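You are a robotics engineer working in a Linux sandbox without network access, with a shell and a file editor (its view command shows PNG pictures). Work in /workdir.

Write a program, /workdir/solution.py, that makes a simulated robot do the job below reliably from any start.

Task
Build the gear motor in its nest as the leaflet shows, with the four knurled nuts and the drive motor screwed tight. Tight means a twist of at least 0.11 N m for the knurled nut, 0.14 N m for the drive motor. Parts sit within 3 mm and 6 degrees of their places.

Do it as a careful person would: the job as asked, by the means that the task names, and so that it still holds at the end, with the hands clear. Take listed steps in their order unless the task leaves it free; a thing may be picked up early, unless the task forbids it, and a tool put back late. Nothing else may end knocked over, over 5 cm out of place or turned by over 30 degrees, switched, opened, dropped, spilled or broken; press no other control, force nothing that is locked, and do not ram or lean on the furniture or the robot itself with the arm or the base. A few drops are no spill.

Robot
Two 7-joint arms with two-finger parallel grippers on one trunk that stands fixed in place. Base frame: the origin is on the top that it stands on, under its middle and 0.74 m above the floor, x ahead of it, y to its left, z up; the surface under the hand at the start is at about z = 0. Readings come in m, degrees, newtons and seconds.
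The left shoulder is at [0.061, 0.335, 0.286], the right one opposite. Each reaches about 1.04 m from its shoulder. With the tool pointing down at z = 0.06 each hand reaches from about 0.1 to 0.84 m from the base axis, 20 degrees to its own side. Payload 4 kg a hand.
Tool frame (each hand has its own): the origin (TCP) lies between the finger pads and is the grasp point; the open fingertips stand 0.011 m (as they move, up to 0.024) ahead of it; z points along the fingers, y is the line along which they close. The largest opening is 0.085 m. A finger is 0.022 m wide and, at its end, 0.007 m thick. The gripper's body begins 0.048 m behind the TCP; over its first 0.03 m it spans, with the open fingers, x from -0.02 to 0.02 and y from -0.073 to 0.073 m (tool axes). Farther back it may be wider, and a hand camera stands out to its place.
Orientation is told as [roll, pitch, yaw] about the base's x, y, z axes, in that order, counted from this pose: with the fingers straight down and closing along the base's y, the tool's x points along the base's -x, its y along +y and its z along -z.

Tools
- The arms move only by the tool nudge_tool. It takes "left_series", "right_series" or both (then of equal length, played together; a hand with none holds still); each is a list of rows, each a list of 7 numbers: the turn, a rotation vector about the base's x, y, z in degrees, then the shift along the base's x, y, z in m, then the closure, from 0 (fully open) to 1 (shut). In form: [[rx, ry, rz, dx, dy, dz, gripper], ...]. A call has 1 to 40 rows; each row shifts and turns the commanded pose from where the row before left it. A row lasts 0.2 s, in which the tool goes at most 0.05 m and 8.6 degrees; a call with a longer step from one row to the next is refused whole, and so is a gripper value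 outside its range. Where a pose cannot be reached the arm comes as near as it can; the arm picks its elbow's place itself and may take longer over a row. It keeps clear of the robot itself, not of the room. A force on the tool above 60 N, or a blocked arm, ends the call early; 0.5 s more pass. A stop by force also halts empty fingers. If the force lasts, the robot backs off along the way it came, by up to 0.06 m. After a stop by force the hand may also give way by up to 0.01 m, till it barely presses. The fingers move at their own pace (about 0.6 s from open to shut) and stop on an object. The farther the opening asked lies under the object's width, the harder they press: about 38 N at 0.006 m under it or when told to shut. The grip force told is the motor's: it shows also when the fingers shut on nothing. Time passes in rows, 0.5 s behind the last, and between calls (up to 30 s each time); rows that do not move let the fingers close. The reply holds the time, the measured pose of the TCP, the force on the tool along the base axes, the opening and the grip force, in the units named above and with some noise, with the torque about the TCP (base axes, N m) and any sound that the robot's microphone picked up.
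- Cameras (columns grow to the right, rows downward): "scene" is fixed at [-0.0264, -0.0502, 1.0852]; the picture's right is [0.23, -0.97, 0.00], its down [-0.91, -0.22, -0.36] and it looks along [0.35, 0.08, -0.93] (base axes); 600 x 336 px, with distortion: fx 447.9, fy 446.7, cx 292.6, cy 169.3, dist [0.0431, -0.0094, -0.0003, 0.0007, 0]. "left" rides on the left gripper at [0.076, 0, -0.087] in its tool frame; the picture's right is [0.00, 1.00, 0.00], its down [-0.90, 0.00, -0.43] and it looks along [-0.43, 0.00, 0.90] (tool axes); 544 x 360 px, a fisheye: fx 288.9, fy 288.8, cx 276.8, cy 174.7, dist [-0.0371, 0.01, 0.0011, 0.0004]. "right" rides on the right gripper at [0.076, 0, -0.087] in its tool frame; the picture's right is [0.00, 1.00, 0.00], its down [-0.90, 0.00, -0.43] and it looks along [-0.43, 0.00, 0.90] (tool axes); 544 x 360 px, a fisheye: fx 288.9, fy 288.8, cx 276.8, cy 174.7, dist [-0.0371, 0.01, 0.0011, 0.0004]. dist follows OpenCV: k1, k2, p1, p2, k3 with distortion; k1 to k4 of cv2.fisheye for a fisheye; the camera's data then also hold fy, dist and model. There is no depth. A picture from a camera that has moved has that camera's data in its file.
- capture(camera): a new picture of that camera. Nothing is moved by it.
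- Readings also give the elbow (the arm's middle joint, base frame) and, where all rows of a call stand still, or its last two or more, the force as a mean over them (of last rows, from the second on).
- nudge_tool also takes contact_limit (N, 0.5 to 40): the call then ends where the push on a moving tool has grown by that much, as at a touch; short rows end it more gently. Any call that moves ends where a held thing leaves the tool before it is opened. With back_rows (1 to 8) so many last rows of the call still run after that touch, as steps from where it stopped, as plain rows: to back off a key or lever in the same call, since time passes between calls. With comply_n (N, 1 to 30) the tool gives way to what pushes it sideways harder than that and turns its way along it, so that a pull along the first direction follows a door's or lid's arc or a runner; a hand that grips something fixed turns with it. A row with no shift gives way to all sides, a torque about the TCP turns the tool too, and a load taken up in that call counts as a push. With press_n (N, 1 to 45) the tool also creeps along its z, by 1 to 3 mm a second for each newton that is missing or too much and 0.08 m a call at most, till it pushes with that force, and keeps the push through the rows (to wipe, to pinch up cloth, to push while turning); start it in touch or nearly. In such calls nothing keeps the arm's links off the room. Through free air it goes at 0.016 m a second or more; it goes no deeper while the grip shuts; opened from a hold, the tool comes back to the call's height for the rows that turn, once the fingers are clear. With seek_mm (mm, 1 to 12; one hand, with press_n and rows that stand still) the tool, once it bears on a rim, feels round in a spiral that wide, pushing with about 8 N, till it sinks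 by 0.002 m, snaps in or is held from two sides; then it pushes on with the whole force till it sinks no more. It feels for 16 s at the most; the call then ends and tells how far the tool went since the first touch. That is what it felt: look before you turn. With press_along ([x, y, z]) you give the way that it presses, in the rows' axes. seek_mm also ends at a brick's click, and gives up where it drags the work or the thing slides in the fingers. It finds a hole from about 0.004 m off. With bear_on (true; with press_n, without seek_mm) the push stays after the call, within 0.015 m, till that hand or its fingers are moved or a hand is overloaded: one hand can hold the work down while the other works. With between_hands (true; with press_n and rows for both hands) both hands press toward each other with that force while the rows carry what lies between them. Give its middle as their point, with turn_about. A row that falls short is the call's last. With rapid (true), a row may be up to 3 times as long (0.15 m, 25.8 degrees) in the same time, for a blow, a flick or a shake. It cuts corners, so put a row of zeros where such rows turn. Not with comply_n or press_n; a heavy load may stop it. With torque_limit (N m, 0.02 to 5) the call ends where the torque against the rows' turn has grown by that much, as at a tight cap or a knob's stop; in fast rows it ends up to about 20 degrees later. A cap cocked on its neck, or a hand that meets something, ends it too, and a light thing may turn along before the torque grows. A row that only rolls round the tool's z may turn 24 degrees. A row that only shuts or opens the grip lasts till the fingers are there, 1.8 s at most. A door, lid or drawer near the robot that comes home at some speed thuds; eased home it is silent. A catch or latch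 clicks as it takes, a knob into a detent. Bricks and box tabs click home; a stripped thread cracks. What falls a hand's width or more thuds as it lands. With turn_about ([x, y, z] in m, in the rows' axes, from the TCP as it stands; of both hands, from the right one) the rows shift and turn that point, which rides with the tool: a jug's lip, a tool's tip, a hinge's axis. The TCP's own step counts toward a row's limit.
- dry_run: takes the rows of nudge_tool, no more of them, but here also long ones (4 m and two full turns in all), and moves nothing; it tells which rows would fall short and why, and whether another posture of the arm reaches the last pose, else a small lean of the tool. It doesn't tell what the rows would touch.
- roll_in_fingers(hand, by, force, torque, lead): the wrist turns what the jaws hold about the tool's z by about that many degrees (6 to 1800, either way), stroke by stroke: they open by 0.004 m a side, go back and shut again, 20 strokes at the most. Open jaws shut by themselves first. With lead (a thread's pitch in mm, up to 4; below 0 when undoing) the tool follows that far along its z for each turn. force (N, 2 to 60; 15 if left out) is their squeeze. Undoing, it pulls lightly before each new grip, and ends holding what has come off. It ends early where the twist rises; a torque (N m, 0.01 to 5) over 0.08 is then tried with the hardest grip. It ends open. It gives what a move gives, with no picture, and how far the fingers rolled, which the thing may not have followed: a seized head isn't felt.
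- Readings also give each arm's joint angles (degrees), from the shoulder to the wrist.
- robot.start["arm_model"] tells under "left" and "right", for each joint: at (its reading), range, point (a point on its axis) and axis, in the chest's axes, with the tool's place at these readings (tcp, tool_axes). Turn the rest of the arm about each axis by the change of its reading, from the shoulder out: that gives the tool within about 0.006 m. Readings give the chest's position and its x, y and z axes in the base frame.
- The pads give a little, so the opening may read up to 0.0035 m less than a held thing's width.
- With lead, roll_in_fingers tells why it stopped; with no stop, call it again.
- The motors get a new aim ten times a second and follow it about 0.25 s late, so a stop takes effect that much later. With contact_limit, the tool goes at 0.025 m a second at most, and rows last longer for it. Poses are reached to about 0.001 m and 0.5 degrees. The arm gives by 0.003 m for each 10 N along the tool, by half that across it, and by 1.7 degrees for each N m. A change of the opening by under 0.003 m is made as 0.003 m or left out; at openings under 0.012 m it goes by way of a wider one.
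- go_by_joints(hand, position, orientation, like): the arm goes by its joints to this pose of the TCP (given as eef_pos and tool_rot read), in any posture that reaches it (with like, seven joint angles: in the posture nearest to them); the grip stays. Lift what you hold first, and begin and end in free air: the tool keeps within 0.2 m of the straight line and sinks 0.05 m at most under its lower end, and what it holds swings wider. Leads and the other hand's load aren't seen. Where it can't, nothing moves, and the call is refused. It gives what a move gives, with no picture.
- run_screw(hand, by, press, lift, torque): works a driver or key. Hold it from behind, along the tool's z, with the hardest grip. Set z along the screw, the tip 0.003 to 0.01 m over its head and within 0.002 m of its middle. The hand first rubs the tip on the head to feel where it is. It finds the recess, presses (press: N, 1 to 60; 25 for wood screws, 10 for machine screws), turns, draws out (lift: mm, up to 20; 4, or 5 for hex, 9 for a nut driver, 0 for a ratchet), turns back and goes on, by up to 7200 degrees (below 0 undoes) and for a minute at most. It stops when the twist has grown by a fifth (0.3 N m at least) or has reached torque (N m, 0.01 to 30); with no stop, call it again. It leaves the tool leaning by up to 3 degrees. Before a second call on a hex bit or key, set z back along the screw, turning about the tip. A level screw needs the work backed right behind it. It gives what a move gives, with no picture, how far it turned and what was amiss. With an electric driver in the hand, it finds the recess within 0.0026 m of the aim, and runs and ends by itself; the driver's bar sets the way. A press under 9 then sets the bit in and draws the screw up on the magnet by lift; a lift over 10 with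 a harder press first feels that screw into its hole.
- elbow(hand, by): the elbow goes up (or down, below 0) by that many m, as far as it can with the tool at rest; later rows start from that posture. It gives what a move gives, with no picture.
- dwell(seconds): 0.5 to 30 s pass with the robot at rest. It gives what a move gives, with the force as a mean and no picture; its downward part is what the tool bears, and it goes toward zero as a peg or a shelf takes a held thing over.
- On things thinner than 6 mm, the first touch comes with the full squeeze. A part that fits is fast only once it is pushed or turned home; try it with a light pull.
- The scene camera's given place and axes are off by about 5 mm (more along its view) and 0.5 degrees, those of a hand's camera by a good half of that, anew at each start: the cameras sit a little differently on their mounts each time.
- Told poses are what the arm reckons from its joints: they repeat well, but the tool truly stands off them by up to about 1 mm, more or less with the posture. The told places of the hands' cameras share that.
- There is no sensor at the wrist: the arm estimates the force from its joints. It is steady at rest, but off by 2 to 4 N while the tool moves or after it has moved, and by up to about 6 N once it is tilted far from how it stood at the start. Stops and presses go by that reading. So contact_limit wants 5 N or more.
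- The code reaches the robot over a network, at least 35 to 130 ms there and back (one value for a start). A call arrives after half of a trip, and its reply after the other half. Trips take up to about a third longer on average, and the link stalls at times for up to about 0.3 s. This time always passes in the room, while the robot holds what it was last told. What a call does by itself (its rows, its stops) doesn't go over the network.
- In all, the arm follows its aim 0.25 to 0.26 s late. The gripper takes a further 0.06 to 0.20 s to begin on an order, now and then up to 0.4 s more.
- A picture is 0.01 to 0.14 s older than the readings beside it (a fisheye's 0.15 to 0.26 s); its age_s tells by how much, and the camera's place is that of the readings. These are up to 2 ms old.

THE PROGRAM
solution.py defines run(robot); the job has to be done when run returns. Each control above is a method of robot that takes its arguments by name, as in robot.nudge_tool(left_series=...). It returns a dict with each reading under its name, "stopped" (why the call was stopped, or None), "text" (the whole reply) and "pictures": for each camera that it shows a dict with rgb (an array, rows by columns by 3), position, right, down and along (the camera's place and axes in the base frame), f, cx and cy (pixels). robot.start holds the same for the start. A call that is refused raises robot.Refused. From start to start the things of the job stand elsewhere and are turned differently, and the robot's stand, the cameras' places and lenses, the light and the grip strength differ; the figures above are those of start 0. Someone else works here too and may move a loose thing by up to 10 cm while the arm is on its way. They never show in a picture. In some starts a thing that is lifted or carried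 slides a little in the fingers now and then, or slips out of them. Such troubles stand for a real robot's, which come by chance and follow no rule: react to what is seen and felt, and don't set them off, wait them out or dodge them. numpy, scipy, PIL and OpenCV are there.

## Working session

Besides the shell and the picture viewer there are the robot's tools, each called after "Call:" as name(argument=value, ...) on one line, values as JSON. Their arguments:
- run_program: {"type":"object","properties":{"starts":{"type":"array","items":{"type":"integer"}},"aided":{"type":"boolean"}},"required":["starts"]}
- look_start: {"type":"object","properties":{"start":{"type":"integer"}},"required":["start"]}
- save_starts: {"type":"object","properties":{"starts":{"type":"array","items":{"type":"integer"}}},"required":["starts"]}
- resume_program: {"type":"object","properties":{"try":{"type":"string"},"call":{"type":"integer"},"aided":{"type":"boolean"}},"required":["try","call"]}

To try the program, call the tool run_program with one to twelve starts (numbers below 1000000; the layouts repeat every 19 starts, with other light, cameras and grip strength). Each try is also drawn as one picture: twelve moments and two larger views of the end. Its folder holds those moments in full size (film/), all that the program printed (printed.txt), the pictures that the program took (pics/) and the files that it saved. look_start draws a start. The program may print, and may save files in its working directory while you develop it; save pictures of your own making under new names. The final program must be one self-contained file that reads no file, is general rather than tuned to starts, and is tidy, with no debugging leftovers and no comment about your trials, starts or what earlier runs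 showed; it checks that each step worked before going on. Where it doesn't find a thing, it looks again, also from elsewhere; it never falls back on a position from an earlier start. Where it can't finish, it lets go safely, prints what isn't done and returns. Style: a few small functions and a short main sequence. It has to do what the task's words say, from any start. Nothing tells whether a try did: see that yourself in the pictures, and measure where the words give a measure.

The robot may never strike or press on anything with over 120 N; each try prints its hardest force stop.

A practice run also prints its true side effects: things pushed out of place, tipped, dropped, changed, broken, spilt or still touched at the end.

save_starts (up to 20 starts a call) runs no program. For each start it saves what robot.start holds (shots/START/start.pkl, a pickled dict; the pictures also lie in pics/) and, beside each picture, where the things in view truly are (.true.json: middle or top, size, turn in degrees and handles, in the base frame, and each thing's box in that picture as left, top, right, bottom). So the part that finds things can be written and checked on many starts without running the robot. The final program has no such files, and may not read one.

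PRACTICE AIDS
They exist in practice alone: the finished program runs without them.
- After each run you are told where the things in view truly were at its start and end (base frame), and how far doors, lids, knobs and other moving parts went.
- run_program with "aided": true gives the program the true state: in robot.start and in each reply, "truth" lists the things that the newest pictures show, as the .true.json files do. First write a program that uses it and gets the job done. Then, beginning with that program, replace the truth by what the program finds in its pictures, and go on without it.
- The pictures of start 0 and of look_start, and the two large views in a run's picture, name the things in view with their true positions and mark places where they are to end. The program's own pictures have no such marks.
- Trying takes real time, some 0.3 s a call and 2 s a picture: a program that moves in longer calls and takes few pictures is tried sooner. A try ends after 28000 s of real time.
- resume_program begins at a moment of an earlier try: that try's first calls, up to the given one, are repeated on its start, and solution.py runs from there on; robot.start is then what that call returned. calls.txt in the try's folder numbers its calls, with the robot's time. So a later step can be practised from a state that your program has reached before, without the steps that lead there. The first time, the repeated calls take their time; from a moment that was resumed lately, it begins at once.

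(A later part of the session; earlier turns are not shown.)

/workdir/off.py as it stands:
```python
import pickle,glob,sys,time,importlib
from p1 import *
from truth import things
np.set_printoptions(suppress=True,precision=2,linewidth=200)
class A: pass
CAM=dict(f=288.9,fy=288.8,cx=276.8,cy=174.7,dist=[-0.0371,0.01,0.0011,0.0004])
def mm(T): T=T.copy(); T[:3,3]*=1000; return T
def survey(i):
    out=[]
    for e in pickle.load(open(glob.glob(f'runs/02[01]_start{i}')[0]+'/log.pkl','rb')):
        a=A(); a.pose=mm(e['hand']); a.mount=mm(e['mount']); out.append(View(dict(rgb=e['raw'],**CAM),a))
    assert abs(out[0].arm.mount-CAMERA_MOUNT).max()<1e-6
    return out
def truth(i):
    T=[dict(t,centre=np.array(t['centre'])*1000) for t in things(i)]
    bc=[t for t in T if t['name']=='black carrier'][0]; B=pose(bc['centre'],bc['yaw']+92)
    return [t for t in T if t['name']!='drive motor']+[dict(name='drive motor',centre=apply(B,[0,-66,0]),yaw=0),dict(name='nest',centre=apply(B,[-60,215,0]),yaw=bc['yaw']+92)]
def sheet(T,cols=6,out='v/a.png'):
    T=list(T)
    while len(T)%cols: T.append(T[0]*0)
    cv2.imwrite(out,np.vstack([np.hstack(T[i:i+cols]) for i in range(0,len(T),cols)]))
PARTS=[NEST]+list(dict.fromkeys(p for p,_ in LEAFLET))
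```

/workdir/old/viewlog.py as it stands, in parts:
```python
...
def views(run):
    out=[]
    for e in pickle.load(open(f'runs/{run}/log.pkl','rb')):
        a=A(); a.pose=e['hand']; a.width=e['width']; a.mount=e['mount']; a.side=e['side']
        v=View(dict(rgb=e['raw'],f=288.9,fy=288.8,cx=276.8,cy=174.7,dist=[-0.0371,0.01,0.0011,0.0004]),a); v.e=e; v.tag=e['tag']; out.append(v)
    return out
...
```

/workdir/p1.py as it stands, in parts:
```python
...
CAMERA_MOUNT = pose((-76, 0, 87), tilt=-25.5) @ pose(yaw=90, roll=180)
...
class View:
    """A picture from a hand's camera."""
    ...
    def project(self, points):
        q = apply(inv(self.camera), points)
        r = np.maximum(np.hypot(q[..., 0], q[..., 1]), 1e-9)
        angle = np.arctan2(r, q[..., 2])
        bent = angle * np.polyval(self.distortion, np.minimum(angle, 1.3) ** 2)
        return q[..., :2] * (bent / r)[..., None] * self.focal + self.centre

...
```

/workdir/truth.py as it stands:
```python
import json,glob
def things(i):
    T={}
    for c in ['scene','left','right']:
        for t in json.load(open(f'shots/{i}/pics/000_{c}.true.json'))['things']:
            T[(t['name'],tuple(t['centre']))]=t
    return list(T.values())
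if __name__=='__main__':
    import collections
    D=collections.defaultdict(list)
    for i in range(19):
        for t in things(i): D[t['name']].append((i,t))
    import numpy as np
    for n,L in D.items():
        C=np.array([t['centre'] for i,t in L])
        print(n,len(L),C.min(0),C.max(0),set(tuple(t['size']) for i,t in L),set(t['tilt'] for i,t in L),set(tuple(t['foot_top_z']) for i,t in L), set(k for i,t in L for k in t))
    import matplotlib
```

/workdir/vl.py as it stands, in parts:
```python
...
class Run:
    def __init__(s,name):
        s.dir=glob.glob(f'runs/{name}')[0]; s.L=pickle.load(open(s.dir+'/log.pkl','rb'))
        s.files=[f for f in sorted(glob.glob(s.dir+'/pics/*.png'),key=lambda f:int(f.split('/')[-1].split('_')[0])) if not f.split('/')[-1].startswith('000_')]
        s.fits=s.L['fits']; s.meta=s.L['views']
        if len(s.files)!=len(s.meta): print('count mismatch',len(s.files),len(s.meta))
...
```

Call:
run_program(starts=[26,31,32,33,34,35,36,37,38,39,40,41], aided=false)

```text
start 26: the program ran to its end; ended at 2473 s after 1122 calls; force stops 0; side effects: none; picture: runs/031_start26/film.png
truly, at the start (base frame, m): output flange middle [0.301, 0.429, 0.036], turned -61.0 degrees; bronze bush middle [0.254, 0.241, 0.009], turned -171.0 degrees; output carrier middle [0.23, 0.078, 0.027], turned -12.0 degrees; black carrier middle [0.4, -0.115, 0.049], turned -92.0 degrees; brass planet gear middle [0.31, 0.173, 0.005], turned 73.0 degrees; brass planet gear middle [0.203, 0.232, 0.005], turned -81.0 degrees; brass planet gear middle [0.398, 0.193, 0.005], turned 47.0 degrees; white planet gear middle [0.056, -0.224, 0.005], turned -78.0 degrees; white planet gear middle [0.245, -0.426, 0.005],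 turned -102.0 degrees; white planet gear middle [0.47, -0.047, 0.005], turned -160.0 degrees; grey ring gear middle [0.25, 0.303, 0.012], turned -78.0 degrees; black ring gear middle [0.303, -0.061, 0.008], turned -28.0 degrees; motor plate middle [0.147, 0.066, 0.006], turned -83.0 degrees; knurled nut middle [0.49, -0.279, 0.007], turned -43.0 degrees; knurled nut middle [0.271, -0.196, 0.007], turned -159.0 degrees; knurled nut middle [0.258, -0.249, 0.007], turned -37.0 degrees
truly, at the end (base frame, m): output flange middle [0.34, 0.1, 0.068], turned 1.0 degrees; black carrier middle [0.34, 0.101, 0.073], turned -90.0 degrees; white planet gear middle [0.327, 0.101, 0.081], turned -130.0 degrees; grey ring gear middle [0.34, 0.101, 0.06], turned -89.0 degrees; black ring gear middle [0.34, 0.101, 0.079], turned 1.0 degrees; motor plate middle [0.341, 0.1, 0.092], turned -89.0 degrees; knurled nut middle [0.363, 0.079, 0.103], turned -26.0 degrees; knurled nut middle [0.361, 0.123, 0.103], turned -40.0 degrees; knurled nut middle [0.317, 0.121, 0.103], turned 21.0 degrees; knurled nut middle [0.319, 0.077, 0.103], turned -44.0 degrees; drive motor middle [0.341, 0.1, 0.108], turned -174.0 degrees
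in place: output flange
in place: bronze bush
in place: output carrier
in place: brass planet gear
in place: brass planet gear
in place: brass planet gear
grey ring gear: what lies there does not look like it; trying again
in place: grey ring gear
in place: black carrier
in place: white planet gear
in place: white planet gear
in place: white planet gear
black ring gear: the left hand did not get where it was sent; trying again
in place: black ring gear
in place: motor plate
in place: knurled nut
in place: knurled nut
in place: knurled nut
in place: knurled nut
in place: drive motor

start 31: the program ran to its end; ended at 4178 s after 1514 calls; force stops 0; side effects: none; picture: runs/031_start31/film.png
truly, at the start (base frame, m): output flange middle [0.177, 0.317, 0.036], turned -101.0 degrees; bronze bush middle [0.416, 0.165, 0.009], turned 144.0 degrees; output carrier middle [0.264, 0.018, 0.027], turned -16.0 degrees; black carrier middle [0.35, -0.065, 0.049], turned -92.0 degrees; brass planet gear middle [0.299, 0.253, 0.005], turned -68.0 degrees; brass planet gear middle [0.254, 0.319, 0.005], turned -138.0 degrees; brass planet gear middle [0.169, 0.207, 0.005], turned 131.0 degrees; white planet gear middle [0.468, -0.071, 0.005], turned -77.0 degrees; white planet gear middle [0.167, -0.091, 0.005], turned 80.0 degrees; white planet gear middle [0.369, 0.117, 0.005], turned -57.0 degrees; grey ring gear middle [0.425, 0.411, 0.012], turned 16.0 degrees; black ring gear middle [0.084, 0.118, 0.008], turned -7.0 degrees; motor plate middle [0.551, -0.151, 0.006], turned -158.0 degrees; knurled nut middle [0.125, 0.043, 0.007], turned 21.0 degrees; knurled nut middle [0.231, 0.09, 0.007], turned -63.0 degrees; knurled nut middle [0.295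, -0.209, 0.007], turned -165.0 degrees
truly, at the end (base frame, m): output flange middle [0.29, 0.15, 0.068], turned 90.0 degrees; black carrier middle [0.291, 0.15, 0.072], turned -90.0 degrees; white planet gear middle [0.278, 0.151, 0.08], turned -121.0 degrees; grey ring gear middle [0.291, 0.15, 0.06], turned 90.0 degrees; black ring gear middle [0.291, 0.15, 0.079], turned 179.0 degrees; motor plate middle [0.29, 0.151, 0.091], turned -90.0 degrees; knurled nut middle [0.268, 0.172, 0.103], turned -119.0 degrees; knurled nut middle [0.312, 0.128, 0.103], turned 61.0 degrees; knurled nut middle [0.268, 0.128, 0.103], turned -35.0 degrees; knurled nut middle [0.312, 0.172, 0.103], turned -28.0 degrees; drive motor middle [0.277, 0.151, 0.11], turned -82.0 degrees
in place: output flange
in place: bronze bush
output carrier: the left hand did not get where it was sent; trying again
output carrier: it was not found; trying again
in place: output carrier
in place: brass planet gear
in place: brass planet gear
in place: brass planet gear
in place: grey ring gear
in place: black carrier
in place: white planet gear
in place: white planet gear
in place: white planet gear
in place: black ring gear
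motor plate: the right hand did not get where it was sent; trying again
in place: motor plate
in place: knurled nut
in place: knurled nut
in place: knurled nut
in place: knurled nut
drive motor: there is no free place for it; trying again
Stopped: the drive motor could not be put in. Not done: drive motor

start 32: the program ran to its end; ended at 4192 s after 1797 calls; force stops 1, the hardest at 60 N; side effects: none; picture: runs/031_start32/film.png
truly, at the start (base frame, m): output flange middle [0.111, 0.194, 0.036], turned 65.0 degrees; bronze bush middle [0.472, 0.157, 0.009], turned 97.0 degrees; output carrier middle [0.489, -0.173, 0.026], turned 65.0 degrees; black carrier middle [0.4, -0.215, 0.049], turned -92.0 degrees; brass planet gear middle [0.272, 0.429, 0.005], turned 53.0 degrees; brass planet gear middle [0.175, 0.109, 0.005], turned -15.0 degrees; brass planet gear middle [0.405, -0.038, 0.005], turned -86.0 degrees; white planet gear middle [0.329, -0.099, 0.005], turned 136.0 degrees; white planet gear middle [0.275, 0.043, 0.005], turned 60.0 degrees; white planet gear middle [0.186, -0.214, 0.005], turned 51.0 degrees; grey ring gear middle [0.295, 0.283, 0.012], turned 134.0 degrees; black ring gear middle [0.472, -0.082, 0.008], turned -63.0 degrees; motor plate middle [0.476, -0.242, 0.006], turned 166.0 degrees; knurled nut middle [0.37, -0.469, 0.007], turned 114.0 degrees; knurled nut middle [0.163, -0.382, 0.007], turned 77.0 degrees; knurled nut middle [0.308, -0.159, 0.007], turned -158.0 degrees
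truly, at the end (base frame, m): output flange middle [0.34, 0.0, 0.068], turned -1.0 degrees; black carrier middle [0.34, 0.001, 0.073], turned -93.0 degrees; white planet gear middle [0.347, 0.011, 0.081], turned 50.0 degrees; grey ring gear middle [0.341, 0.001, 0.06], turned 89.0 degrees; black ring gear middle [0.341, 0.0, 0.079], turned -1.0 degrees; motor plate middle [0.341, 0.0, 0.092], turned -91.0 degrees; knurled nut middle [0.355, 0.124, 0.007], turned 72.0 degrees; knurled nut middle [0.362, -0.022, 0.103], turned 54.0 degrees; knurled nut middle [0.318, -0.021, 0.103], turned -157.0 degrees; knurled nut middle [0.363, 0.022, 0.103], turned -180.0 degrees; drive motor middle [0.4, -0.281, 0.056], turned 0.0 degrees
in place: output flange
in place: bronze bush
output carrier: it is not where it was seen; trying again
output carrier: the left hand did not get where it was sent; trying again
in place: output carrier
in place: brass planet gear
in place: brass planet gear
brass planet gear: what lies there does not look like it; trying again
in place: brass planet gear
in place: grey ring gear
in place: black carrier
in place: white planet gear
in place: white planet gear
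in place: white planet gear
in place: black ring gear
motor plate: the right hand did not get where it was sent; trying again
in place: motor plate
knurled nut: the right hand did not get where it was sent; trying again
in place: knurled nut
in place: knurled nut
in place: knurled nut
knurled nut: what lies there does not look like it; trying again
Stopped: the knurled nut could not be put in. Not done: knurled nut, drive motor

start 33: the program ran to its end; ended at 751 s after 431 calls; force stops 1, the hardest at 60 N; side effects: none; picture: runs/031_start33/film.png
truly, at the start (base frame, m): output flange middle [0.404, 0.23, 0.036], turned -129.0 degrees; bronze bush middle [0.298, 0.012, 0.009], turned 73.0 degrees; output carrier middle [0.192, 0.004, 0.027], turned 142.0 degrees; black carrier middle [0.4, -0.115, 0.049], turned -92.0 degrees; brass planet gear middle [0.208, 0.423, 0.005], turned -146.0 degrees; brass planet gear middle [0.216, 0.162, 0.005], turned 8.0 degrees; brass planet gear middle [0.386, 0.433, 0.005], turned 31.0 degrees; white planet gear middle [0.261, 0.14, 0.005], turned 101.0 degrees; white planet gear middle [0.35, -0.185, 0.005], turned -158.0 degrees; white planet gear middle [0.309, -0.078, 0.005], turned 51.0 degrees; grey ring gear middle [0.492, 0.131, 0.012], turned -21.0 degrees; black ring gear middle [0.497, -0.307, 0.008], turned -67.0 degrees; motor plate middle [0.205, -0.21, 0.006], turned -170.0 degrees; knurled nut middle [0.418, -0.369, 0.007], turned 57.0 degrees; knurled nut middle [0.249, -0.086, 0.007], turned 96.0 degrees; knurled nut middle [0.477, -0.224, 0.007], turned 83.0 degrees
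truly, at the end (base frame, m): output flange middle [0.34, 0.101, 0.068], turned -90.0 degrees; bronze bush middle [0.479, 0.319, 0.009], turned 170.0 degrees; output carrier middle [0.192, 0.004, 0.027], turned 142.0 degrees; black carrier middle [0.4, -0.115, 0.049], turned -92.0 degrees; brass planet gear middle [0.208, 0.423, 0.005], turned -146.0 degrees; brass planet gear middle [0.216, 0.162, 0.005], turned 8.0 degrees; brass planet gear middle [0.386, 0.433, 0.005], turned 31.0 degrees; white planet gear middle [0.261, 0.14, 0.005], turned 101.0 degrees; white planet gear middle [0.35, -0.185, 0.005], turned -158.0 degrees; white planet gear middle [0.309, -0.078, 0.005], turned 51.0 degrees; grey ring gear middle [0.492, 0.131, 0.012], turned -21.0 degrees; black ring gear middle [0.497, -0.307, 0.008], turned -67.0 degrees; motor plate middle [0.205, -0.21, 0.006], turned -170.0 degrees; knurled nut middle [0.418, -0.369, 0.007], turned 57.0 degrees; knurled nut middle [0.249, -0.086, 0.007], turned 96.0 degrees; knurled nut middle [0.477, -0.224, 0.007], turned 83.0 degrees
in place: output flange
bronze bush: the fingers did not get hold of it; trying again
bronze bush: the fingers did not get hold of it; trying again
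bronze bush: the fingers did not get hold of it; trying again
bronze bush: the fingers did not get hold of it; trying again
bronze bush: what lies there does not look like it; trying again
Stopped: the bronze bush could not be put in. Not done: bronze bush, output carrier, brass planet gear, brass planet gear, brass planet gear, grey ring gear, black carrier, white planet gear, white planet gear, white planet gear, black ring gear, motor plate, knurled nut, knurled nut, knurled nut, knurled nut, drive motor

start 34: the program ran to its end; ended at 2566 s after 1117 calls; force stops 0; side effects: none; picture: runs/031_start34/film.png
truly, at the start (base frame, m): output flange middle [0.25, 0.012, 0.036], turned 163.0 degrees; bronze bush middle [0.211, 0.362, 0.009], turned -109.0 degrees; output carrier middle [0.376, 0.249, 0.027], turned -42.0 degrees; black carrier middle [0.4, -0.165, 0.049], turned -92.0 degrees; brass planet gear middle [0.218, 0.125, 0.005], turned -95.0 degrees; brass planet gear middle [0.26, 0.347, 0.005], turned -104.0 degrees; brass planet gear middle [0.189, 0.081, 0.005], turned 141.0 degrees; white planet gear middle [0.324, -0.255, 0.005], turned -36.0 degrees; white planet gear middle [0.147, 0.1, 0.005], turned 66.0 degrees; white planet gear middle [0.352, -0.16, 0.005], turned -30.0 degrees; grey ring gear middle [0.464, 0.03, 0.012], turned -71.0 degrees; black ring gear middle [0.241, -0.263, 0.008], turned -165.0 degrees; motor plate middle [0.114, -0.226, 0.006], turned 167.0 degrees; knurled nut middle [0.219, -0.129, 0.007], turned 161.0 degrees; knurled nut middle [0.355, -0.298, 0.007], turned -100.0 degrees; knurled nut middle [0.123, -0.065, 0.007], turned 95.0 degrees
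truly, at the end (base frame, m): output flange middle [0.34, 0.05, 0.068], turned 91.0 degrees; black carrier middle [0.34, 0.048, 0.073], turned -91.0 degrees; white planet gear middle [0.327, 0.048, 0.081], turned -24.0 degrees; grey ring gear middle [0.34, 0.05, 0.06], turned -90.0 degrees; black ring gear middle [0.34, 0.049, 0.079], turned -90.0 degrees; motor plate middle [0.34, 0.049, 0.092], turned 91.0 degrees; knurled nut middle [0.317, 0.071, 0.103], turned -100.0 degrees; knurled nut middle [0.318, 0.027, 0.103], turned -19.0 degrees; knurled nut middle [0.361, 0.072, 0.103], turned 176.0 degrees; knurled nut middle [0.362, 0.028, 0.103], turned 93.0 degrees; drive motor middle [0.34, 0.049, 0.108], turned 86.0 degrees
in place: output flange
bronze bush: the fingers did not get hold of it; trying again
in place: bronze bush
in place: output carrier
brass planet gear: the right hand did not get where it was sent; trying again
in place: brass planet gear
in place: brass planet gear
in place: brass planet gear
in place: grey ring gear
in place: black carrier
in place: white planet gear
in place: white planet gear
in place: white planet gear
in place: black ring gear
in place: motor plate
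in place: knurled nut
in place: knurled nut
in place: knurled nut
in place: knurled nut
in place: drive motor

start 35: the program ran to its end; ended at 2284 s after 997 calls; force stops 0; side effects: none; picture: runs/031_start35/film.png
truly, at the start (base frame, m): output flange middle [0.35, 0.113, 0.036], turned -152.0 degrees; bronze bush middle [0.307, 0.509, 0.009], turned -109.0 degrees; output carrier middle [0.115, 0.122, 0.027], turned -97.0 degrees; black carrier middle [0.3, -0.065, 0.049], turned -92.0 degrees; brass planet gear middle [0.381, 0.304, 0.005], turned 6.0 degrees; brass planet gear middle [0.374, 0.179, 0.005], turned 12.0 degrees; brass planet gear middle [0.131, 0.355, 0.005], turned -165.0 degrees; white planet gear middle [0.291, 0.324, 0.005], turned -109.0 degrees; white planet gear middle [0.226, -0.274, 0.005], turned 79.0 degrees; white planet gear middle [0.1, -0.055, 0.005], turned -138.0 degrees; grey ring gear middle [0.404, 0.446, 0.012], turned 27.0 degrees; black ring gear middle [0.18, 0.054, 0.008], turned -6.0 degrees; motor plate middle [0.346, -0.263, 0.006], turned 179.0 degrees; knurled nut middle [0.351, -0.144, 0.007], turned 76.0 degrees; knurled nut middle [0.352, 0.018, 0.007], turned -105.0 degrees; knurled nut middle [0.215, -0.221, 0.007], turned -158.0 degrees
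truly, at the end (base frame, m): output flange middle [0.24, 0.15, 0.068], turned -179.0 degrees; black carrier middle [0.24, 0.15, 0.073], turned -85.0 degrees; white planet gear middle [0.245, 0.161, 0.081], turned 68.0 degrees; grey ring gear middle [0.24, 0.15, 0.06], turned -89.0 degrees; black ring gear middle [0.24, 0.149, 0.079], turned 2.0 degrees; motor plate middle [0.24, 0.149, 0.092], turned -89.0 degrees; knurled nut middle [0.263, 0.128, 0.103], turned 146.0 degrees; knurled nut middle [0.219, 0.127, 0.103], turned -57.0 degrees; knurled nut middle [0.218, 0.171, 0.103], turned -153.0 degrees; knurled nut middle [0.262, 0.172, 0.103], turned 25.0 degrees; drive motor middle [0.24, 0.149, 0.108], turned 17.0 degrees
in place: output flange
in place: bronze bush
in place: output carrier
in place: brass planet gear
in place: brass planet gear
in place: brass planet gear
in place: grey ring gear
in place: black carrier
in place: white planet gear
in place: white planet gear
in place: white planet gear
in place: black ring gear
in place: motor plate
in place: knurled nut
in place: knurled nut
in place: knurled nut
in place: knurled nut
drive motor: what lies there does not look like it; trying again
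in place: drive motor

start 36: the program ran to its end; ended at 2555 s after 1186 calls; force stops 0; side effects: none; picture: runs/031_start36/film.png
truly, at the start (base frame, m): output flange middle [0.26, 0.097, 0.036], turned 0.0 degrees; bronze bush middle [0.131, 0.415, 0.009], turned 107.0 degrees; output carrier middle [0.073, -0.141, 0.027], turned -118.0 degrees; black carrier middle [0.4, -0.115, 0.049], turned -92.0 degrees; brass planet gear middle [0.127, 0.195, 0.005], turned 180.0 degrees; brass planet gear middle [0.248, 0.409, 0.005], turned -48.0 degrees; brass planet gear middle [0.205, 0.226, 0.005], turned -116.0 degrees; white planet gear middle [0.24, 0.189, 0.005], turned -157.0 degrees; white planet gear middle [0.45, -0.087, 0.005], turned -175.0 degrees; white planet gear middle [0.164, -0.3, 0.005], turned -27.0 degrees; grey ring gear middle [0.343, 0.393, 0.012], turned 132.0 degrees; black ring gear middle [0.461, 0.116, 0.008], turned 179.0 degrees; motor plate middle [0.127, 0.058, 0.006], turned 136.0 degrees; knurled nut middle [0.513, -0.133, 0.007], turned 43.0 degrees; knurled nut middle [0.312, -0.215, 0.007], turned -145.0 degrees; knurled nut middle [0.128, -0.18, 0.007], turned -102.0 degrees
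truly, at the end (base frame, m): output flange middle [0.34, 0.1, 0.068], turned -179.0 degrees; black carrier middle [0.34, 0.099, 0.073], turned -85.0 degrees; white planet gear middle [0.327, 0.098, 0.081], turned 158.0 degrees; grey ring gear middle [0.34, 0.1, 0.06], turned -179.0 degrees; black ring gear middle [0.34, 0.1, 0.079], turned 90.0 degrees; motor plate middle [0.339, 0.1, 0.092], turned 180.0 degrees; knurled nut middle [0.318, 0.077, 0.103], turned 69.0 degrees; knurled nut middle [0.361, 0.122, 0.103], turned -149.0 degrees; knurled nut middle [0.317, 0.121, 0.103], turned 50.0 degrees; knurled nut middle [0.362, 0.078, 0.103], turned 42.0 degrees; drive motor middle [0.339, 0.1, 0.108], turned 91.0 degrees
in place: output flange
bronze bush: what lies there does not look like it; trying again
in place: bronze bush
in place: output carrier
brass planet gear: the right hand did not get where it was sent; trying again
in place: brass planet gear
in place: brass planet gear
in place: brass planet gear
in place: grey ring gear
in place: black carrier
in place: white planet gear
in place: white planet gear
in place: white planet gear
in place: black ring gear
in place: motor plate
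in place: knurled nut
in place: knurled nut
in place: knurled nut
in place: knurled nut
in place: drive motor

start 37: the program ran to its end; ended at 2309 s after 1035 calls; force stops 0; side effects: none; picture: runs/031_start37/film.png
truly, at the start (base frame, m): output flange middle [0.122, 0.095, 0.036], turned 172.0 degrees; bronze bush middle [0.201, 0.315, 0.009], turned -103.0 degrees; output carrier middle [0.274, -0.053, 0.027], turned -125.0 degrees; black carrier middle [0.4, -0.115, 0.049], turned -92.0 degrees; brass planet gear middle [0.274, 0.473, 0.005], turned 105.0 degrees; brass planet gear middle [0.3, 0.276, 0.005], turned 52.0 degrees; brass planet gear middle [0.128, 0.195, 0.005], turned 18.0 degrees; white planet gear middle [0.473, 0.114, 0.005], turned -37.0 degrees; white planet gear middle [0.239, 0.205, 0.005], turned -156.0 degrees; white planet gear middle [0.447, -0.031, 0.005], turned -135.0 degrees; grey ring gear middle [0.44, 0.438, 0.012], turned 91.0 degrees; black ring gear middle [0.143, -0.011, 0.008], turned 165.0 degrees; motor plate middle [0.216, 0.119, 0.006], turned -12.0 degrees; knurled nut middle [0.579, -0.057, 0.007], turned 161.0 degrees; knurled nut middle [0.358, -0.235, 0.007], turned 99.0 degrees; knurled nut middle [0.289, -0.242, 0.007], turned -13.0 degrees
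truly, at the end (base frame, m): output flange middle [0.34, 0.1, 0.068], turned 91.0 degrees; black carrier middle [0.34, 0.1, 0.073], turned -87.0 degrees; white planet gear middle [0.328, 0.1, 0.081], turned 164.0 degrees; grey ring gear middle [0.341, 0.101, 0.06], turned 91.0 degrees; black ring gear middle [0.34, 0.1, 0.079], turned -179.0 degrees; motor plate middle [0.341, 0.101, 0.092], turned -89.0 degrees; knurled nut middle [0.318, 0.122, 0.103], turned -138.0 degrees; knurled nut middle [0.362, 0.079, 0.103], turned 161.0 degrees; knurled nut middle [0.318, 0.078, 0.103], turned 104.0 degrees; knurled nut middle [0.362, 0.123, 0.103], turned 104.0 degrees; drive motor middle [0.341, 0.101, 0.108], turned -179.0 degrees
in place: output flange
in place: bronze bush
in place: output carrier
in place: brass planet gear
in place: brass planet gear
in place: brass planet gear
in place: grey ring gear
in place: black carrier
in place: white planet gear
in place: white planet gear
in place: white planet gear
in place: black ring gear
in place: motor plate
knurled nut: what lies there does not look like it; trying again
in place: knurled nut
in place: knurled nut
in place: knurled nut
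in place: knurled nut
in place: drive motor

start 38: the program ran to its end; ended at 2944 s after 1417 calls; force stops 0; side effects: none; picture: runs/031_start38/film.png
truly, at the start (base frame, m): output flange middle [0.24, 0.224, 0.036], turned -173.0 degrees; bronze bush middle [0.384, 0.192, 0.009], turned 31.0 degrees; output carrier middle [0.249, 0.065, 0.027], turned -43.0 degrees; black carrier middle [0.4, -0.215, 0.049], turned -92.0 degrees; brass planet gear middle [0.378, 0.245, 0.005], turned 144.0 degrees; brass planet gear middle [0.32, -0.141, 0.005], turned 169.0 degrees; brass planet gear middle [0.25, 0.136, 0.005], turned -12.0 degrees; white planet gear middle [0.38, 0.078, 0.005], turned -46.0 degrees; white planet gear middle [0.353, -0.272, 0.005], turned 84.0 degrees; white planet gear middle [0.188, -0.28, 0.005], turned -100.0 degrees; grey ring gear middle [0.305, 0.426, 0.012], turned -25.0 degrees; black ring gear middle [0.247, -0.348, 0.008], turned -36.0 degrees; motor plate middle [0.505, -0.27, 0.006], turned -43.0 degrees; knurled nut middle [0.36, -0.456, 0.007], turned -91.0 degrees; knurled nut middle [0.415, -0.09, 0.007], turned -4.0 degrees; knurled nut middle [0.182, -0.158, 0.007], turned -150.0 degrees
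truly, at the end (base frame, m): output flange middle [0.34, 0.0, 0.068], turned -179.0 degrees; black carrier middle [0.341, 0.0, 0.073], turned -89.0 degrees; white planet gear middle [0.347, 0.012, 0.081], turned -110.0 degrees; grey ring gear middle [0.341, 0.0, 0.06], turned -179.0 degrees; black ring gear middle [0.34, 0.0, 0.079], turned -89.0 degrees; motor plate middle [0.34, 0.001, 0.092], turned 1.0 degrees; knurled nut middle [0.362, 0.022, 0.103], turned -19.0 degrees; knurled nut middle [0.318, 0.021, 0.103], turned -65.0 degrees; knurled nut middle [0.362, -0.022, 0.103], turned -134.0 degrees; knurled nut middle [0.318, -0.023, 0.103], turned -95.0 degrees; drive motor middle [0.34, 0.001, 0.108], turned 2.0 degrees
in place: output flange
in place: bronze bush
in place: output carrier
brass planet gear: the right hand did not get where it was sent; trying again
in place: brass planet gear
in place: brass planet gear
brass planet gear: what lies there does not look like it; trying again
in place: brass planet gear
grey ring gear: what lies there does not look like it; trying again
in place: grey ring gear
in place: black carrier
in place: white planet gear
white planet gear: the left hand did not get where it was sent; trying again
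in place: white planet gear
white planet gear: what lies there does not look like it; trying again
in place: white planet gear
in place: black ring gear
in place: motor plate
in place: knurled nut
in place: knurled nut
in place: knurled nut
in place: knurled nut
in place: drive motor

start 39: the program ran to its end; ended at 2294 s after 982 calls; force stops 0; side effects: none; picture: runs/031_start39/film.png
truly, at the start (base frame, m): output flange middle [0.127, 0.228, 0.036], turned 48.0 degrees; bronze bush middle [0.436, 0.238, 0.009], turned 100.0 degrees; output carrier middle [0.268, -0.117, 0.027], turned -65.0 degrees; black carrier middle [0.4, -0.015, 0.049], turned -92.0 degrees; brass planet gear middle [0.176, 0.297, 0.005], turned -60.0 degrees; brass planet gear middle [0.106, 0.428, 0.005], turned -172.0 degrees; brass planet gear middle [0.219, 0.152, 0.005], turned 30.0 degrees; white planet gear middle [0.274, 0.15, 0.005], turned 45.0 degrees; white planet gear middle [0.4, -0.156, 0.005], turned 89.0 degrees; white planet gear middle [0.313, 0.004, 0.005], turned -141.0 degrees; grey ring gear middle [0.396, 0.316, 0.012], turned 25.0 degrees; black ring gear middle [0.51, -0.055, 0.008], turned -123.0 degrees; motor plate middle [0.028, -0.15, 0.006], turned 8.0 degrees; knurled nut middle [0.255, 0.227, 0.007], turned 68.0 degrees; knurled nut middle [0.451, 0.168, 0.007], turned -119.0 degrees; knurled nut middle [0.331, -0.074, 0.007], turned -63.0 degrees
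truly, at the end (base frame, m): output flange middle [0.34, 0.2, 0.068], turned 91.0 degrees; grey ring gear middle [0.34, 0.199, 0.06], turned 2.0 degrees; black ring gear middle [0.34, 0.201, 0.079], turned 1.0 degrees; motor plate middle [0.34, 0.2, 0.092], turned 1.0 degrees; knurled nut middle [0.317, 0.221, 0.103], turned -52.0 degrees; knurled nut middle [0.318, 0.177, 0.103], turned -13.0 degrees; knurled nut middle [0.361, 0.222, 0.103], turned 43.0 degrees; knurled nut middle [0.362, 0.178, 0.103], turned 113.0 degrees; drive motor middle [0.34, 0.2, 0.108], turned 2.0 degrees
in place: output flange
in place: bronze bush
in place: output carrier
in place: brass planet gear
in place: brass planet gear
in place: brass planet gear
in place: grey ring gear
in place: black carrier
in place: white planet gear
in place: white planet gear
in place: white planet gear
in place: black ring gear
in place: motor plate
in place: knurled nut
in place: knurled nut
in place: knurled nut
in place: knurled nut
in place: drive motor

start 40: the program ran to its end; ended at 2294 s after 1019 calls; force stops 0; side effects: none; picture: runs/031_start40/film.png
truly, at the start (base frame, m): output flange middle [0.443, 0.362, 0.036], turned -162.0 degrees; bronze bush middle [0.231, 0.4, 0.009], turned 116.0 degrees; output carrier middle [0.115, -0.157, 0.027], turned -15.0 degrees; black carrier middle [0.4, -0.115, 0.049], turned -92.0 degrees; brass planet gear middle [0.165, 0.162, 0.005], turned 28.0 degrees; brass planet gear middle [0.231, 0.103, 0.005], turned -94.0 degrees; brass planet gear middle [0.377, 0.379, 0.005], turned -59.0 degrees; white planet gear middle [0.223, 0.283, 0.005], turned 49.0 degrees; white planet gear middle [0.505, 0.062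, 0.005], turned -41.0 degrees; white planet gear middle [0.217, -0.243, 0.005], turned 85.0 degrees; grey ring gear middle [0.466, 0.176, 0.012], turned -58.0 degrees; black ring gear middle [0.254, -0.116, 0.008], turned -170.0 degrees; motor plate middle [0.487, -0.123, 0.006], turned 86.0 degrees; knurled nut middle [0.361, -0.25, 0.007], turned 151.0 degrees; knurled nut middle [0.36, 0.004, 0.007], turned 50.0 degrees; knurled nut middle [0.279, -0.209, 0.007], turned -80.0 degrees
truly, at the end (base frame, m): output flange middle [0.34, 0.1, 0.068], turned -179.0 degrees; black carrier middle [0.339, 0.099, 0.073], turned -88.0 degrees; white planet gear middle [0.326, 0.099, 0.081], turned -54.0 degrees; grey ring gear middle [0.34, 0.099, 0.06], turned -89.0 degrees; black ring gear middle [0.34, 0.1, 0.079], turned -89.0 degrees; motor plate middle [0.339, 0.1, 0.092], turned -179.0 degrees; knurled nut middle [0.362, 0.078, 0.103], turned -167.0 degrees; knurled nut middle [0.317, 0.121, 0.103], turned 112.0 degrees; knurled nut middle [0.361, 0.122, 0.103], turned 37.0 degrees; knurled nut middle [0.318, 0.077, 0.103], turned 42.0 degrees; drive motor middle [0.339, 0.1, 0.108], turned 78.0 degrees
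in place: output flange
in place: bronze bush
in place: output carrier
brass planet gear: what lies there does not look like it; trying again
in place: brass planet gear
in place: brass planet gear
in place: brass planet gear
in place: grey ring gear
in place: black carrier
in place: white planet gear
in place: white planet gear
in place: white planet gear
in place: black ring gear
in place: motor plate
in place: knurled nut
in place: knurled nut
in place: knurled nut
in place: knurled nut
in place: drive motor

start 41: the program ran to its end; ended at 2763 s after 1310 calls; force stops 0; side effects: none; picture: runs/031_start41/film.png
truly, at the start (base frame, m): output flange middle [0.117, 0.23, 0.036], turned 84.0 degrees; bronze bush middle [0.518, 0.223, 0.009], turned -24.0 degrees; output carrier middle [0.236, 0.115, 0.027], turned -115.0 degrees; black carrier middle [0.4, -0.015, 0.049], turned -92.0 degrees; brass planet gear middle [0.186, 0.191, 0.005], turned 132.0 degrees; brass planet gear middle [0.281, 0.25, 0.005], turned 156.0 degrees; brass planet gear middle [0.202, 0.443, 0.005], turned 34.0 degrees; white planet gear middle [0.148, 0.022, 0.005], turned -85.0 degrees; white planet gear middle [0.348, 0.089, 0.005], turned -169.0 degrees; white planet gear middle [0.31, -0.008, 0.005], turned 66.0 degrees; grey ring gear middle [0.455, 0.32, 0.012], turned -86.0 degrees; black ring gear middle [0.274, -0.249, 0.008], turned 96.0 degrees; motor plate middle [0.356, -0.172, 0.006], turned -161.0 degrees; knurled nut middle [0.493, -0.186, 0.007], turned 164.0 degrees; knurled nut middle [0.068, -0.086, 0.007], turned -18.0 degrees; knurled nut middle [0.186, 0.1, 0.007], turned -80.0 degrees
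truly, at the end (base frame, m): output flange middle [0.34, 0.2, 0.068], turned -179.0 degrees; black carrier middle [0.339, 0.201, 0.073], turned -88.0 degrees; white planet gear middle [0.327, 0.201, 0.081], turned 58.0 degrees; grey ring gear middle [0.34, 0.2, 0.06], turned 1.0 degrees; black ring gear middle [0.34, 0.2, 0.079], turned 92.0 degrees; motor plate middle [0.34, 0.2, 0.092], turned -89.0 degrees; knurled nut middle [0.361, 0.223, 0.103], turned 98.0 degrees; knurled nut middle [0.317, 0.221, 0.103], turned 154.0 degrees; knurled nut middle [0.363, 0.179, 0.103], turned -111.0 degrees; knurled nut middle [0.319, 0.177, 0.103], turned -170.0 degrees; drive motor middle [0.34, 0.2, 0.108], turned 91.0 degrees
in place: output flange
in place: bronze bush
in place: output carrier
in place: brass planet gear
brass planet gear: the left hand did not get where it was sent; trying again
in place: brass planet gear
brass planet gear: what lies there does not look like it; trying again
in place: brass planet gear
in place: grey ring gear
in place: black carrier
in place: white planet gear
in place: white planet gear
in place: white planet gear
in place: black ring gear
in place: motor plate
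in place: knurled nut
in place: knurled nut
in place: knurled nut
knurled nut: the left hand did not get where it was sent; trying again
in place: knurled nut
in place: drive motor
```

```bash
cd /workdir; ls runs/031_start33/pics | head -4; ls runs/031_start33/pics | wc -l; cat runs/031_start33/pics/$(ls runs/031_start33/pics | grep json | tail -1); echo; ls runs/031_start33/film; for s in 31 32 33; do echo == $s; awk '{print $1,$2,$4}' runs/031_start$s/calls.txt | awk '{if($3==p){n++}else{if(p!=""&&p!="nudge_tool"&&p!="dwell"&&p!="dry_run")printf "%s@%s(%s)x%d ",substr(p,1,4),c,t,n; p=$3;c=$1;t=int($2);n=1}}END{print ""}' | tail -c 2600; done
```

```text
000_left.json
000_left.png
000_right.json
000_right.png
98
{"position": [0.5602, 0.319, 0.1494], "right": [-0.0055, -1.0, -0.0025], "down": [-0.9009, 0.0039, 0.4339], "along": [-0.4339, 0.0045, -0.9009], "f": 288.9, "cx": 276.8, "cy": 174.7, "fy": 288.8, "dist": [-0.0371, 0.01, 0.0011, 0.0004], "model": "fisheye", "age_s": 0.253}
00_0s.png
01_28s.png
02_69s.png
03_102s.png
04_135s.png
05_171s.png
06_241s.png
07_300s.png
08_379s.png
09_470s.png
10_653s.png
11_751s.png
== 31
pt@435(723)x1 capt@438(728)x1 capt@441(734)x1 go_b@461(771)x1 capt@464(779)x1 capt@467(785)x1 capt@470(790)x1 go_b@490(835)x1 capt@495(841)x1 capt@498(844)x1 capt@502(847)x1 capt@505(850)x1 capt@514(865)x1 capt@542(909)x1 capt@545(913)x1 capt@548(918)x1 capt@551(922)x1 capt@557(939)x1 capt@560(942)x1 capt@571(958)x1 capt@582(974)x1 capt@585(980)x1 capt@589(983)x1 capt@592(986)x1 capt@601(999)x1 capt@611(1012)x1 capt@614(1018)x1 capt@618(1022)x1 capt@621(1025)x1 capt@633(1041)x1 capt@650(1061)x1 capt@653(1067)x1 capt@658(1077)x1 capt@661(1080)x1 capt@674(1099)x1 capt@691(1126)x1 capt@694(1132)x1 capt@698(1135)x1 capt@701(1139)x1 capt@705(1142)x1 capt@708(1145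)x1 capt@720(1163)x1 capt@744(1199)x1 capt@747(1203)x1 capt@750(1208)x1 capt@753(1212)x1 capt@757(1217)x1 capt@760(1220)x1 capt@768(1236)x1 capt@779(1249)x1 capt@782(1255)x1 capt@786(1260)x1 capt@789(1263)x1 capt@797(1273)x1 capt@813(1291)x1 capt@816(1297)x1 capt@820(1304)x1 capt@823(1307)x1 capt@835(1323)x1 capt@849(1340)x1 capt@852(1346)x1 capt@857(1358)x1 capt@860(1361)x1 go_b@877(1398)x1 capt@881(1402)x1 capt@884(1405)x1 capt@892(1417)x1 capt@911(1444)x1 capt@914(1450)x1 capt@920(1462)x1 capt@923(1465)x1 go_b@933(1483)x1 go_b@938(1501)x1 go_b@940(1506)x1 capt@943(1511)x1 capt@946(1514)x1 capt@949(1519)x1 capt@952(1522)x1 capt@955(1526)x1 capt@958(1530)x1 capt@961(1534)x1 capt@964(1538)x1 capt@967(1541)x1 capt@972(1553)x1 capt@975(1557)x1 capt@978(1562)x1 capt@981(1566)x1 capt@984(1570)x1 capt@987(1574)x1 capt@990(1578)x1 capt@994(1589)x1 capt@997(1592)x1 capt@1001(1595)x1 capt@1004(1598)x1 capt@1018(1614)x1 capt@1034(1638)x1 capt@1037(1643)x1 capt@1040(1647)x1 capt@1043(1652)x1 capt@1048(1665)x1 capt@1051(1668)x1 go_b@1067(1697)x1 capt@1072(1706)x1 capt@1075(1709)x1 capt@1085(1723)x1 roll@1088(1774)x3 go_b@1094(1907)x1 capt@1106(1931)x1 capt@1109(1934)x1 capt@1124(1957)x1 roll@1133(2013)x4 go_b@1140(2170)x1 capt@1152(2194)x1 capt@1155(2197)x1 capt@1174(2223)x1 capt@1177(2226)x1 capt@1187(2240)x1 roll@1199(2300)x3 go_b@1205(2441)x1 capt@1220(2473)x1 capt@1223(2476)x1 capt@1235(2498)x1 roll@1246(2557)x3 go_b@1252(2690)x1 capt@1264(2713)x1 capt@1267(2716)x1 capt@1283(2739)x1 roll@1291(2797)x4 go_b@1298(2986)x1 roll@1317(3022)x1 go_b@1319(3033)x1 capt@1331(3055)x1 capt@1334(3058)x1 capt@1345(3077)x1 roll@1350(3133)x4 go_b@1357(3321)x1 roll@1377(3391)x1 go_b@1379(3402)x1 capt@1390(3423)x1 capt@1393(3426)x1 capt@1404(3444)x1 roll@1408(3498)x4 go_b@1415(3688)x1 roll@1432(3722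)x1 go_b@1434(3733)x1 capt@1445(3754)x1 capt@1448(3757)x1 capt@1460(3777)x1 roll@1466(3834)x4 go_b@1473(4022)x1 roll@1495(4127)x2 
== 32
apt@914(1385)x1 capt@932(1406)x1 capt@941(1418)x1 capt@944(1423)x1 capt@948(1428)x1 capt@951(1431)x1 capt@959(1442)x1 capt@980(1470)x1 capt@983(1476)x1 capt@988(1486)x1 capt@991(1489)x1 go_b@1003(1507)x1 go_b@1009(1522)x1 go_b@1011(1527)x1 capt@1014(1532)x1 capt@1017(1535)x1 capt@1020(1540)x1 capt@1023(1543)x1 capt@1026(1547)x1 capt@1029(1551)x1 capt@1032(1554)x1 capt@1035(1558)x1 capt@1038(1562)x1 capt@1043(1574)x1 capt@1046(1578)x1 capt@1049(1583)x1 capt@1052(1586)x1 capt@1055(1590)x1 capt@1058(1594)x1 capt@1061(1598)x1 capt@1064(1602)x1 capt@1067(1606)x1 capt@1070(1612)x1 capt@1074(1624)x1 capt@1077(1627)x1 capt@1081(1629)x1 capt@1084(1632)x1 go_b@1104(1665)x1 capt@1109(1674)x1 capt@1112(1677)x1 capt@1120(1687)x1 capt@1142(1716)x1 capt@1145(1721)x1 capt@1148(1725)x1 capt@1151(1729)x1 capt@1155(1736)x1 capt@1158(1739)x1 go_b@1171(1760)x1 go_b@1181(1779)x1 go_b@1183(1784)x1 capt@1186(1788)x1 capt@1189(1791)x1 capt@1192(1796)x1 capt@1195(1799)x1 capt@1198(1803)x1 capt@1201(1807)x1 capt@1204(1810)x1 capt@1207(1814)x1 capt@1210(1818)x1 capt@1215(1831)x1 capt@1218(1834)x1 capt@1221(1839)x1 capt@1224(1843)x1 capt@1227(1847)x1 capt@1230(1851)x1 capt@1233(1855)x1 capt@1236(1859)x1 capt@1239(1863)x1 capt@1242(1869)x1 capt@1246(1880)x1 capt@1249(1883)x1 capt@1253(1886)x1 capt@1256(1889)x1 capt@1270(1908)x1 roll@1275(1960)x3 go_b@1281(2100)x1 capt@1292(2119)x1 capt@1295(2122)x1 capt@1306(2135)x1 roll@1333(2211)x4 go_b@1340(2351)x1 capt@1357(2377)x1 capt@1360(2380)x1 go_b@1379(2412)x1 capt@1383(2420)x1 capt@1386(2423)x1 capt@1396(2436)x1 roll@1406(2502)x4 go_b@1413(2639)x1 capt@1429(2668)x1 capt@1432(2670)x1 go_b@1434(2675)x3 capt@1440(2683)x1 capt@1443(2686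)x1 capt@1446(2691)x1 capt@1449(2695)x1 capt@1452(2698)x1 capt@1455(2702)x1 capt@1458(2705)x1 capt@1461(2709)x1 capt@1464(2713)x1 capt@1468(2724)x1 capt@1471(2727)x1 capt@1474(2732)x1 capt@1477(2736)x1 capt@1480(2740)x1 capt@1483(2744)x1 capt@1486(2747)x1 capt@1489(2751)x1 capt@1492(2755)x1 capt@1495(2762)x1 capt@1499(2773)x1 capt@1502(2776)x1 capt@1505(2781)x1 capt@1508(2786)x1 capt@1511(2792)x1 capt@1529(2834)x1 capt@1532(2839)x1 capt@1535(2844)x1 capt@1539(2851)x1 capt@1542(2853)x1 capt@1550(2863)x1 roll@1562(2927)x5 go_b@1570(3171)x1 roll@1589(3210)x1 go_b@1591(3222)x1 capt@1602(3239)x1 capt@1605(3242)x1 capt@1614(3253)x1 roll@1622(3308)x5 go_b@1630(3559)x1 roll@1645(3593)x1 go_b@1647(3605)x1 capt@1661(3625)x1 capt@1664(3628)x1 capt@1681(3646)x1 roll@1689(3674)x6 go_b@1698(3985)x1 roll@1717(4023)x1 go_b@1719(4035)x1 capt@1732(4055)x1 capt@1735(4058)x1 capt@1743(4067)x1 roll@1749(4093)x36 go_b@1788(4173)x1 
== 33
go_b@1(7)x1 go_b@3(17)x1 capt@6(20)x1 capt@9(23)x1 capt@12(28)x1 capt@15(32)x1 capt@18(35)x1 capt@21(39)x1 capt@24(43)x1 capt@27(46)x1 capt@30(50)x1 capt@34(61)x1 capt@37(64)x1 capt@40(68)x1 capt@43(72)x1 capt@46(76)x1 capt@49(80)x1 capt@52(84)x1 capt@55(88)x1 capt@58(94)x1 capt@61(103)x1 capt@64(106)x1 capt@67(110)x1 capt@70(113)x1 capt@73(120)x1 capt@76(124)x1 capt@79(127)x1 capt@82(129)x1 capt@93(154)x1 capt@96(157)x1 capt@99(161)x1 capt@102(165)x1 capt@105(172)x1 capt@108(175)x1 capt@111(179)x1 capt@114(182)x1 capt@132(215)x1 capt@135(218)x1 capt@150(236)x1 capt@166(262)x1 capt@169(266)x1 capt@172(271)x1 capt@175(275)x1 capt@179(280)x1 capt@182(283)x1 capt@198(301)x1 go_b@245(396)x1 go_b@286(479)x1 go_b@327(561)x1 go_b@369(643)x1 capt@426(743)x1 capt@429(746)x1 
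```

View /workdir/runs/031_start33/film.png

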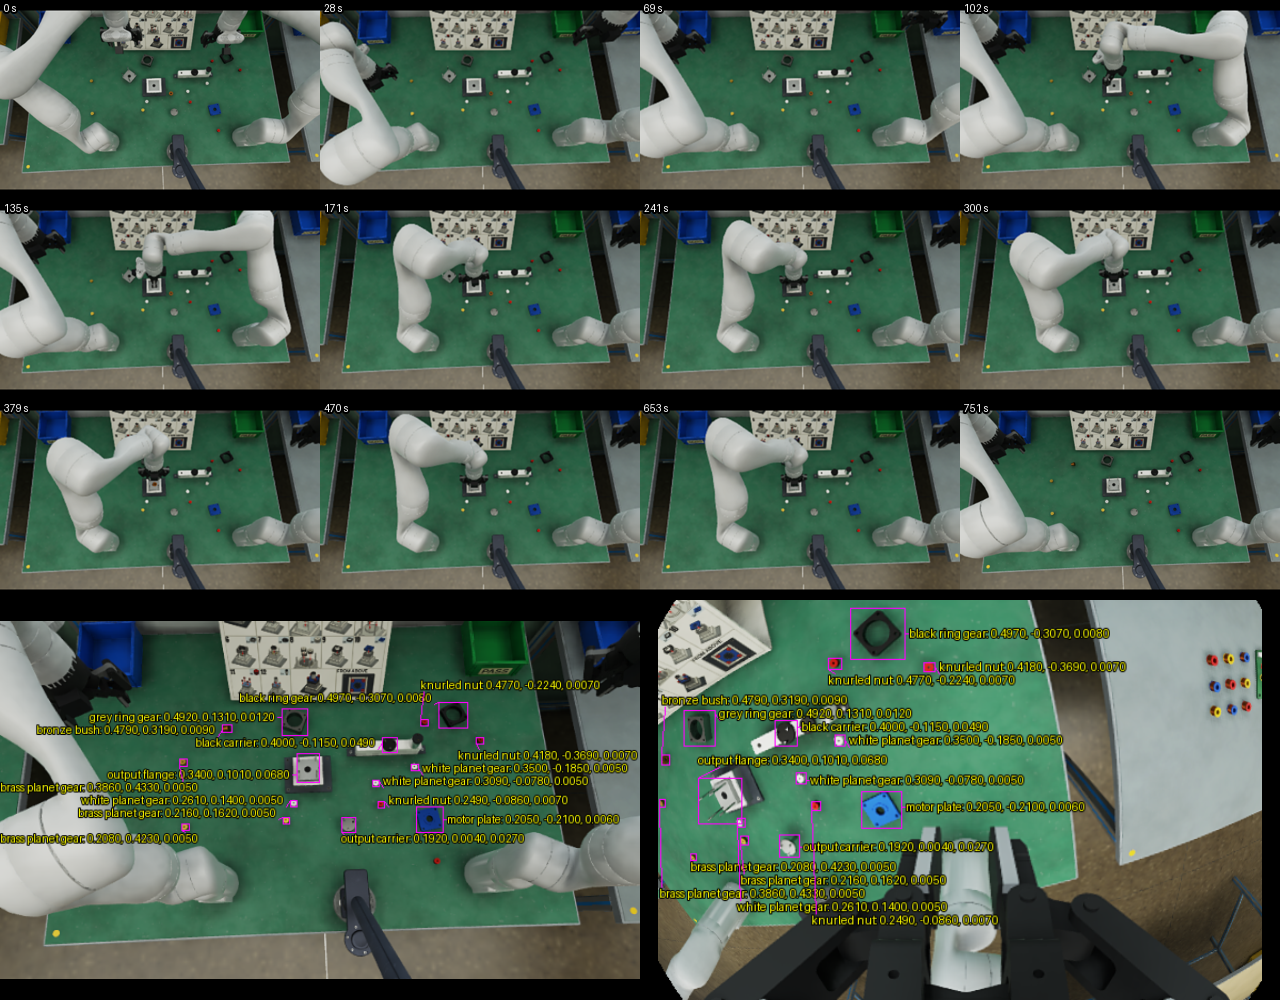

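```bash
cd /workdir && cat > t_f.py <<'E'
# crops from the pictures of a run without a log: python t_f.py "run:call:x,y,z" ...
from off import *
import json
def load(run):
    d=glob.glob(f'runs/{run}')[0]
    calls=[int(l.split()[0]) for l in open(d+'/calls.txt') if 'capture' in l]
    fs=[f for f in sorted(glob.glob(d+'/pics/*.png'),key=lambda f:int(f.split('/')[-1].split('_')[0])) if not f.split('/')[-1].startswith('000_')]
    assert len(fs)==len(calls),(len(fs),len(calls))
    return dict(zip(calls,fs))
def view(f):
    j=json.load(open(f[:-3]+'json')); C=np.eye(4); C[:3,:3]=np.array([j['right'],j['down'],j['along']]).T; C[:3,3]=np.array(j['position'])*1000
    a=A(); a.mount=CAMERA_MOUNT; a.pose=C@inv(CAMERA_MOUNT); raw=cv2.imread(f)[...,::-1].copy()
    v=View(dict(j,rgb=raw),a); v.raw=raw; return v
def crop(run,call,P=None,half=45,S=260):
    v=view(load(run)[call])
    if np.ndim(P)==0: P=[*v.hand[:2,3],P]
    m=v.project(np.array(P,float)); k=S/2/half; M=np.array([[k,0,S/2-k*m[0]],[0,k,S/2-k*m[1]]])
    im=cv2.warpAffine(v.raw[:,:,::-1],M,(S,S),flags=cv2.INTER_CUBIC); im=(255*(im/255.)**0.75).astype(np.uint8)
    cv2.putText(im,f'{run} c{call} {np.round(P).astype(int)}',(2,12),0,0.4,(0,255,255),1); return im
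E
cat > t_g.py <<'E'
from t_f import *
T=[crop('031_start31',c,9,80) for c in (923,997,1004)]+[crop('031_start31',c,96,80) for c in (1034,1037)]
T+=[crop('031_start32',c,9,80) for c in (991,1084,1112)]+[crop('031_start32',c,96,80) for c in (1142,1145)]
T+=[crop('031_start32',c,14,30) for c in (1295,1360,1432,1542,1605)]
T+=[crop('031_start32',c,14,30) for c in (1158,1256,1386,1664,1735)]
sheet(T,5)
E
python t_g.py
```

```text
(no output)
```

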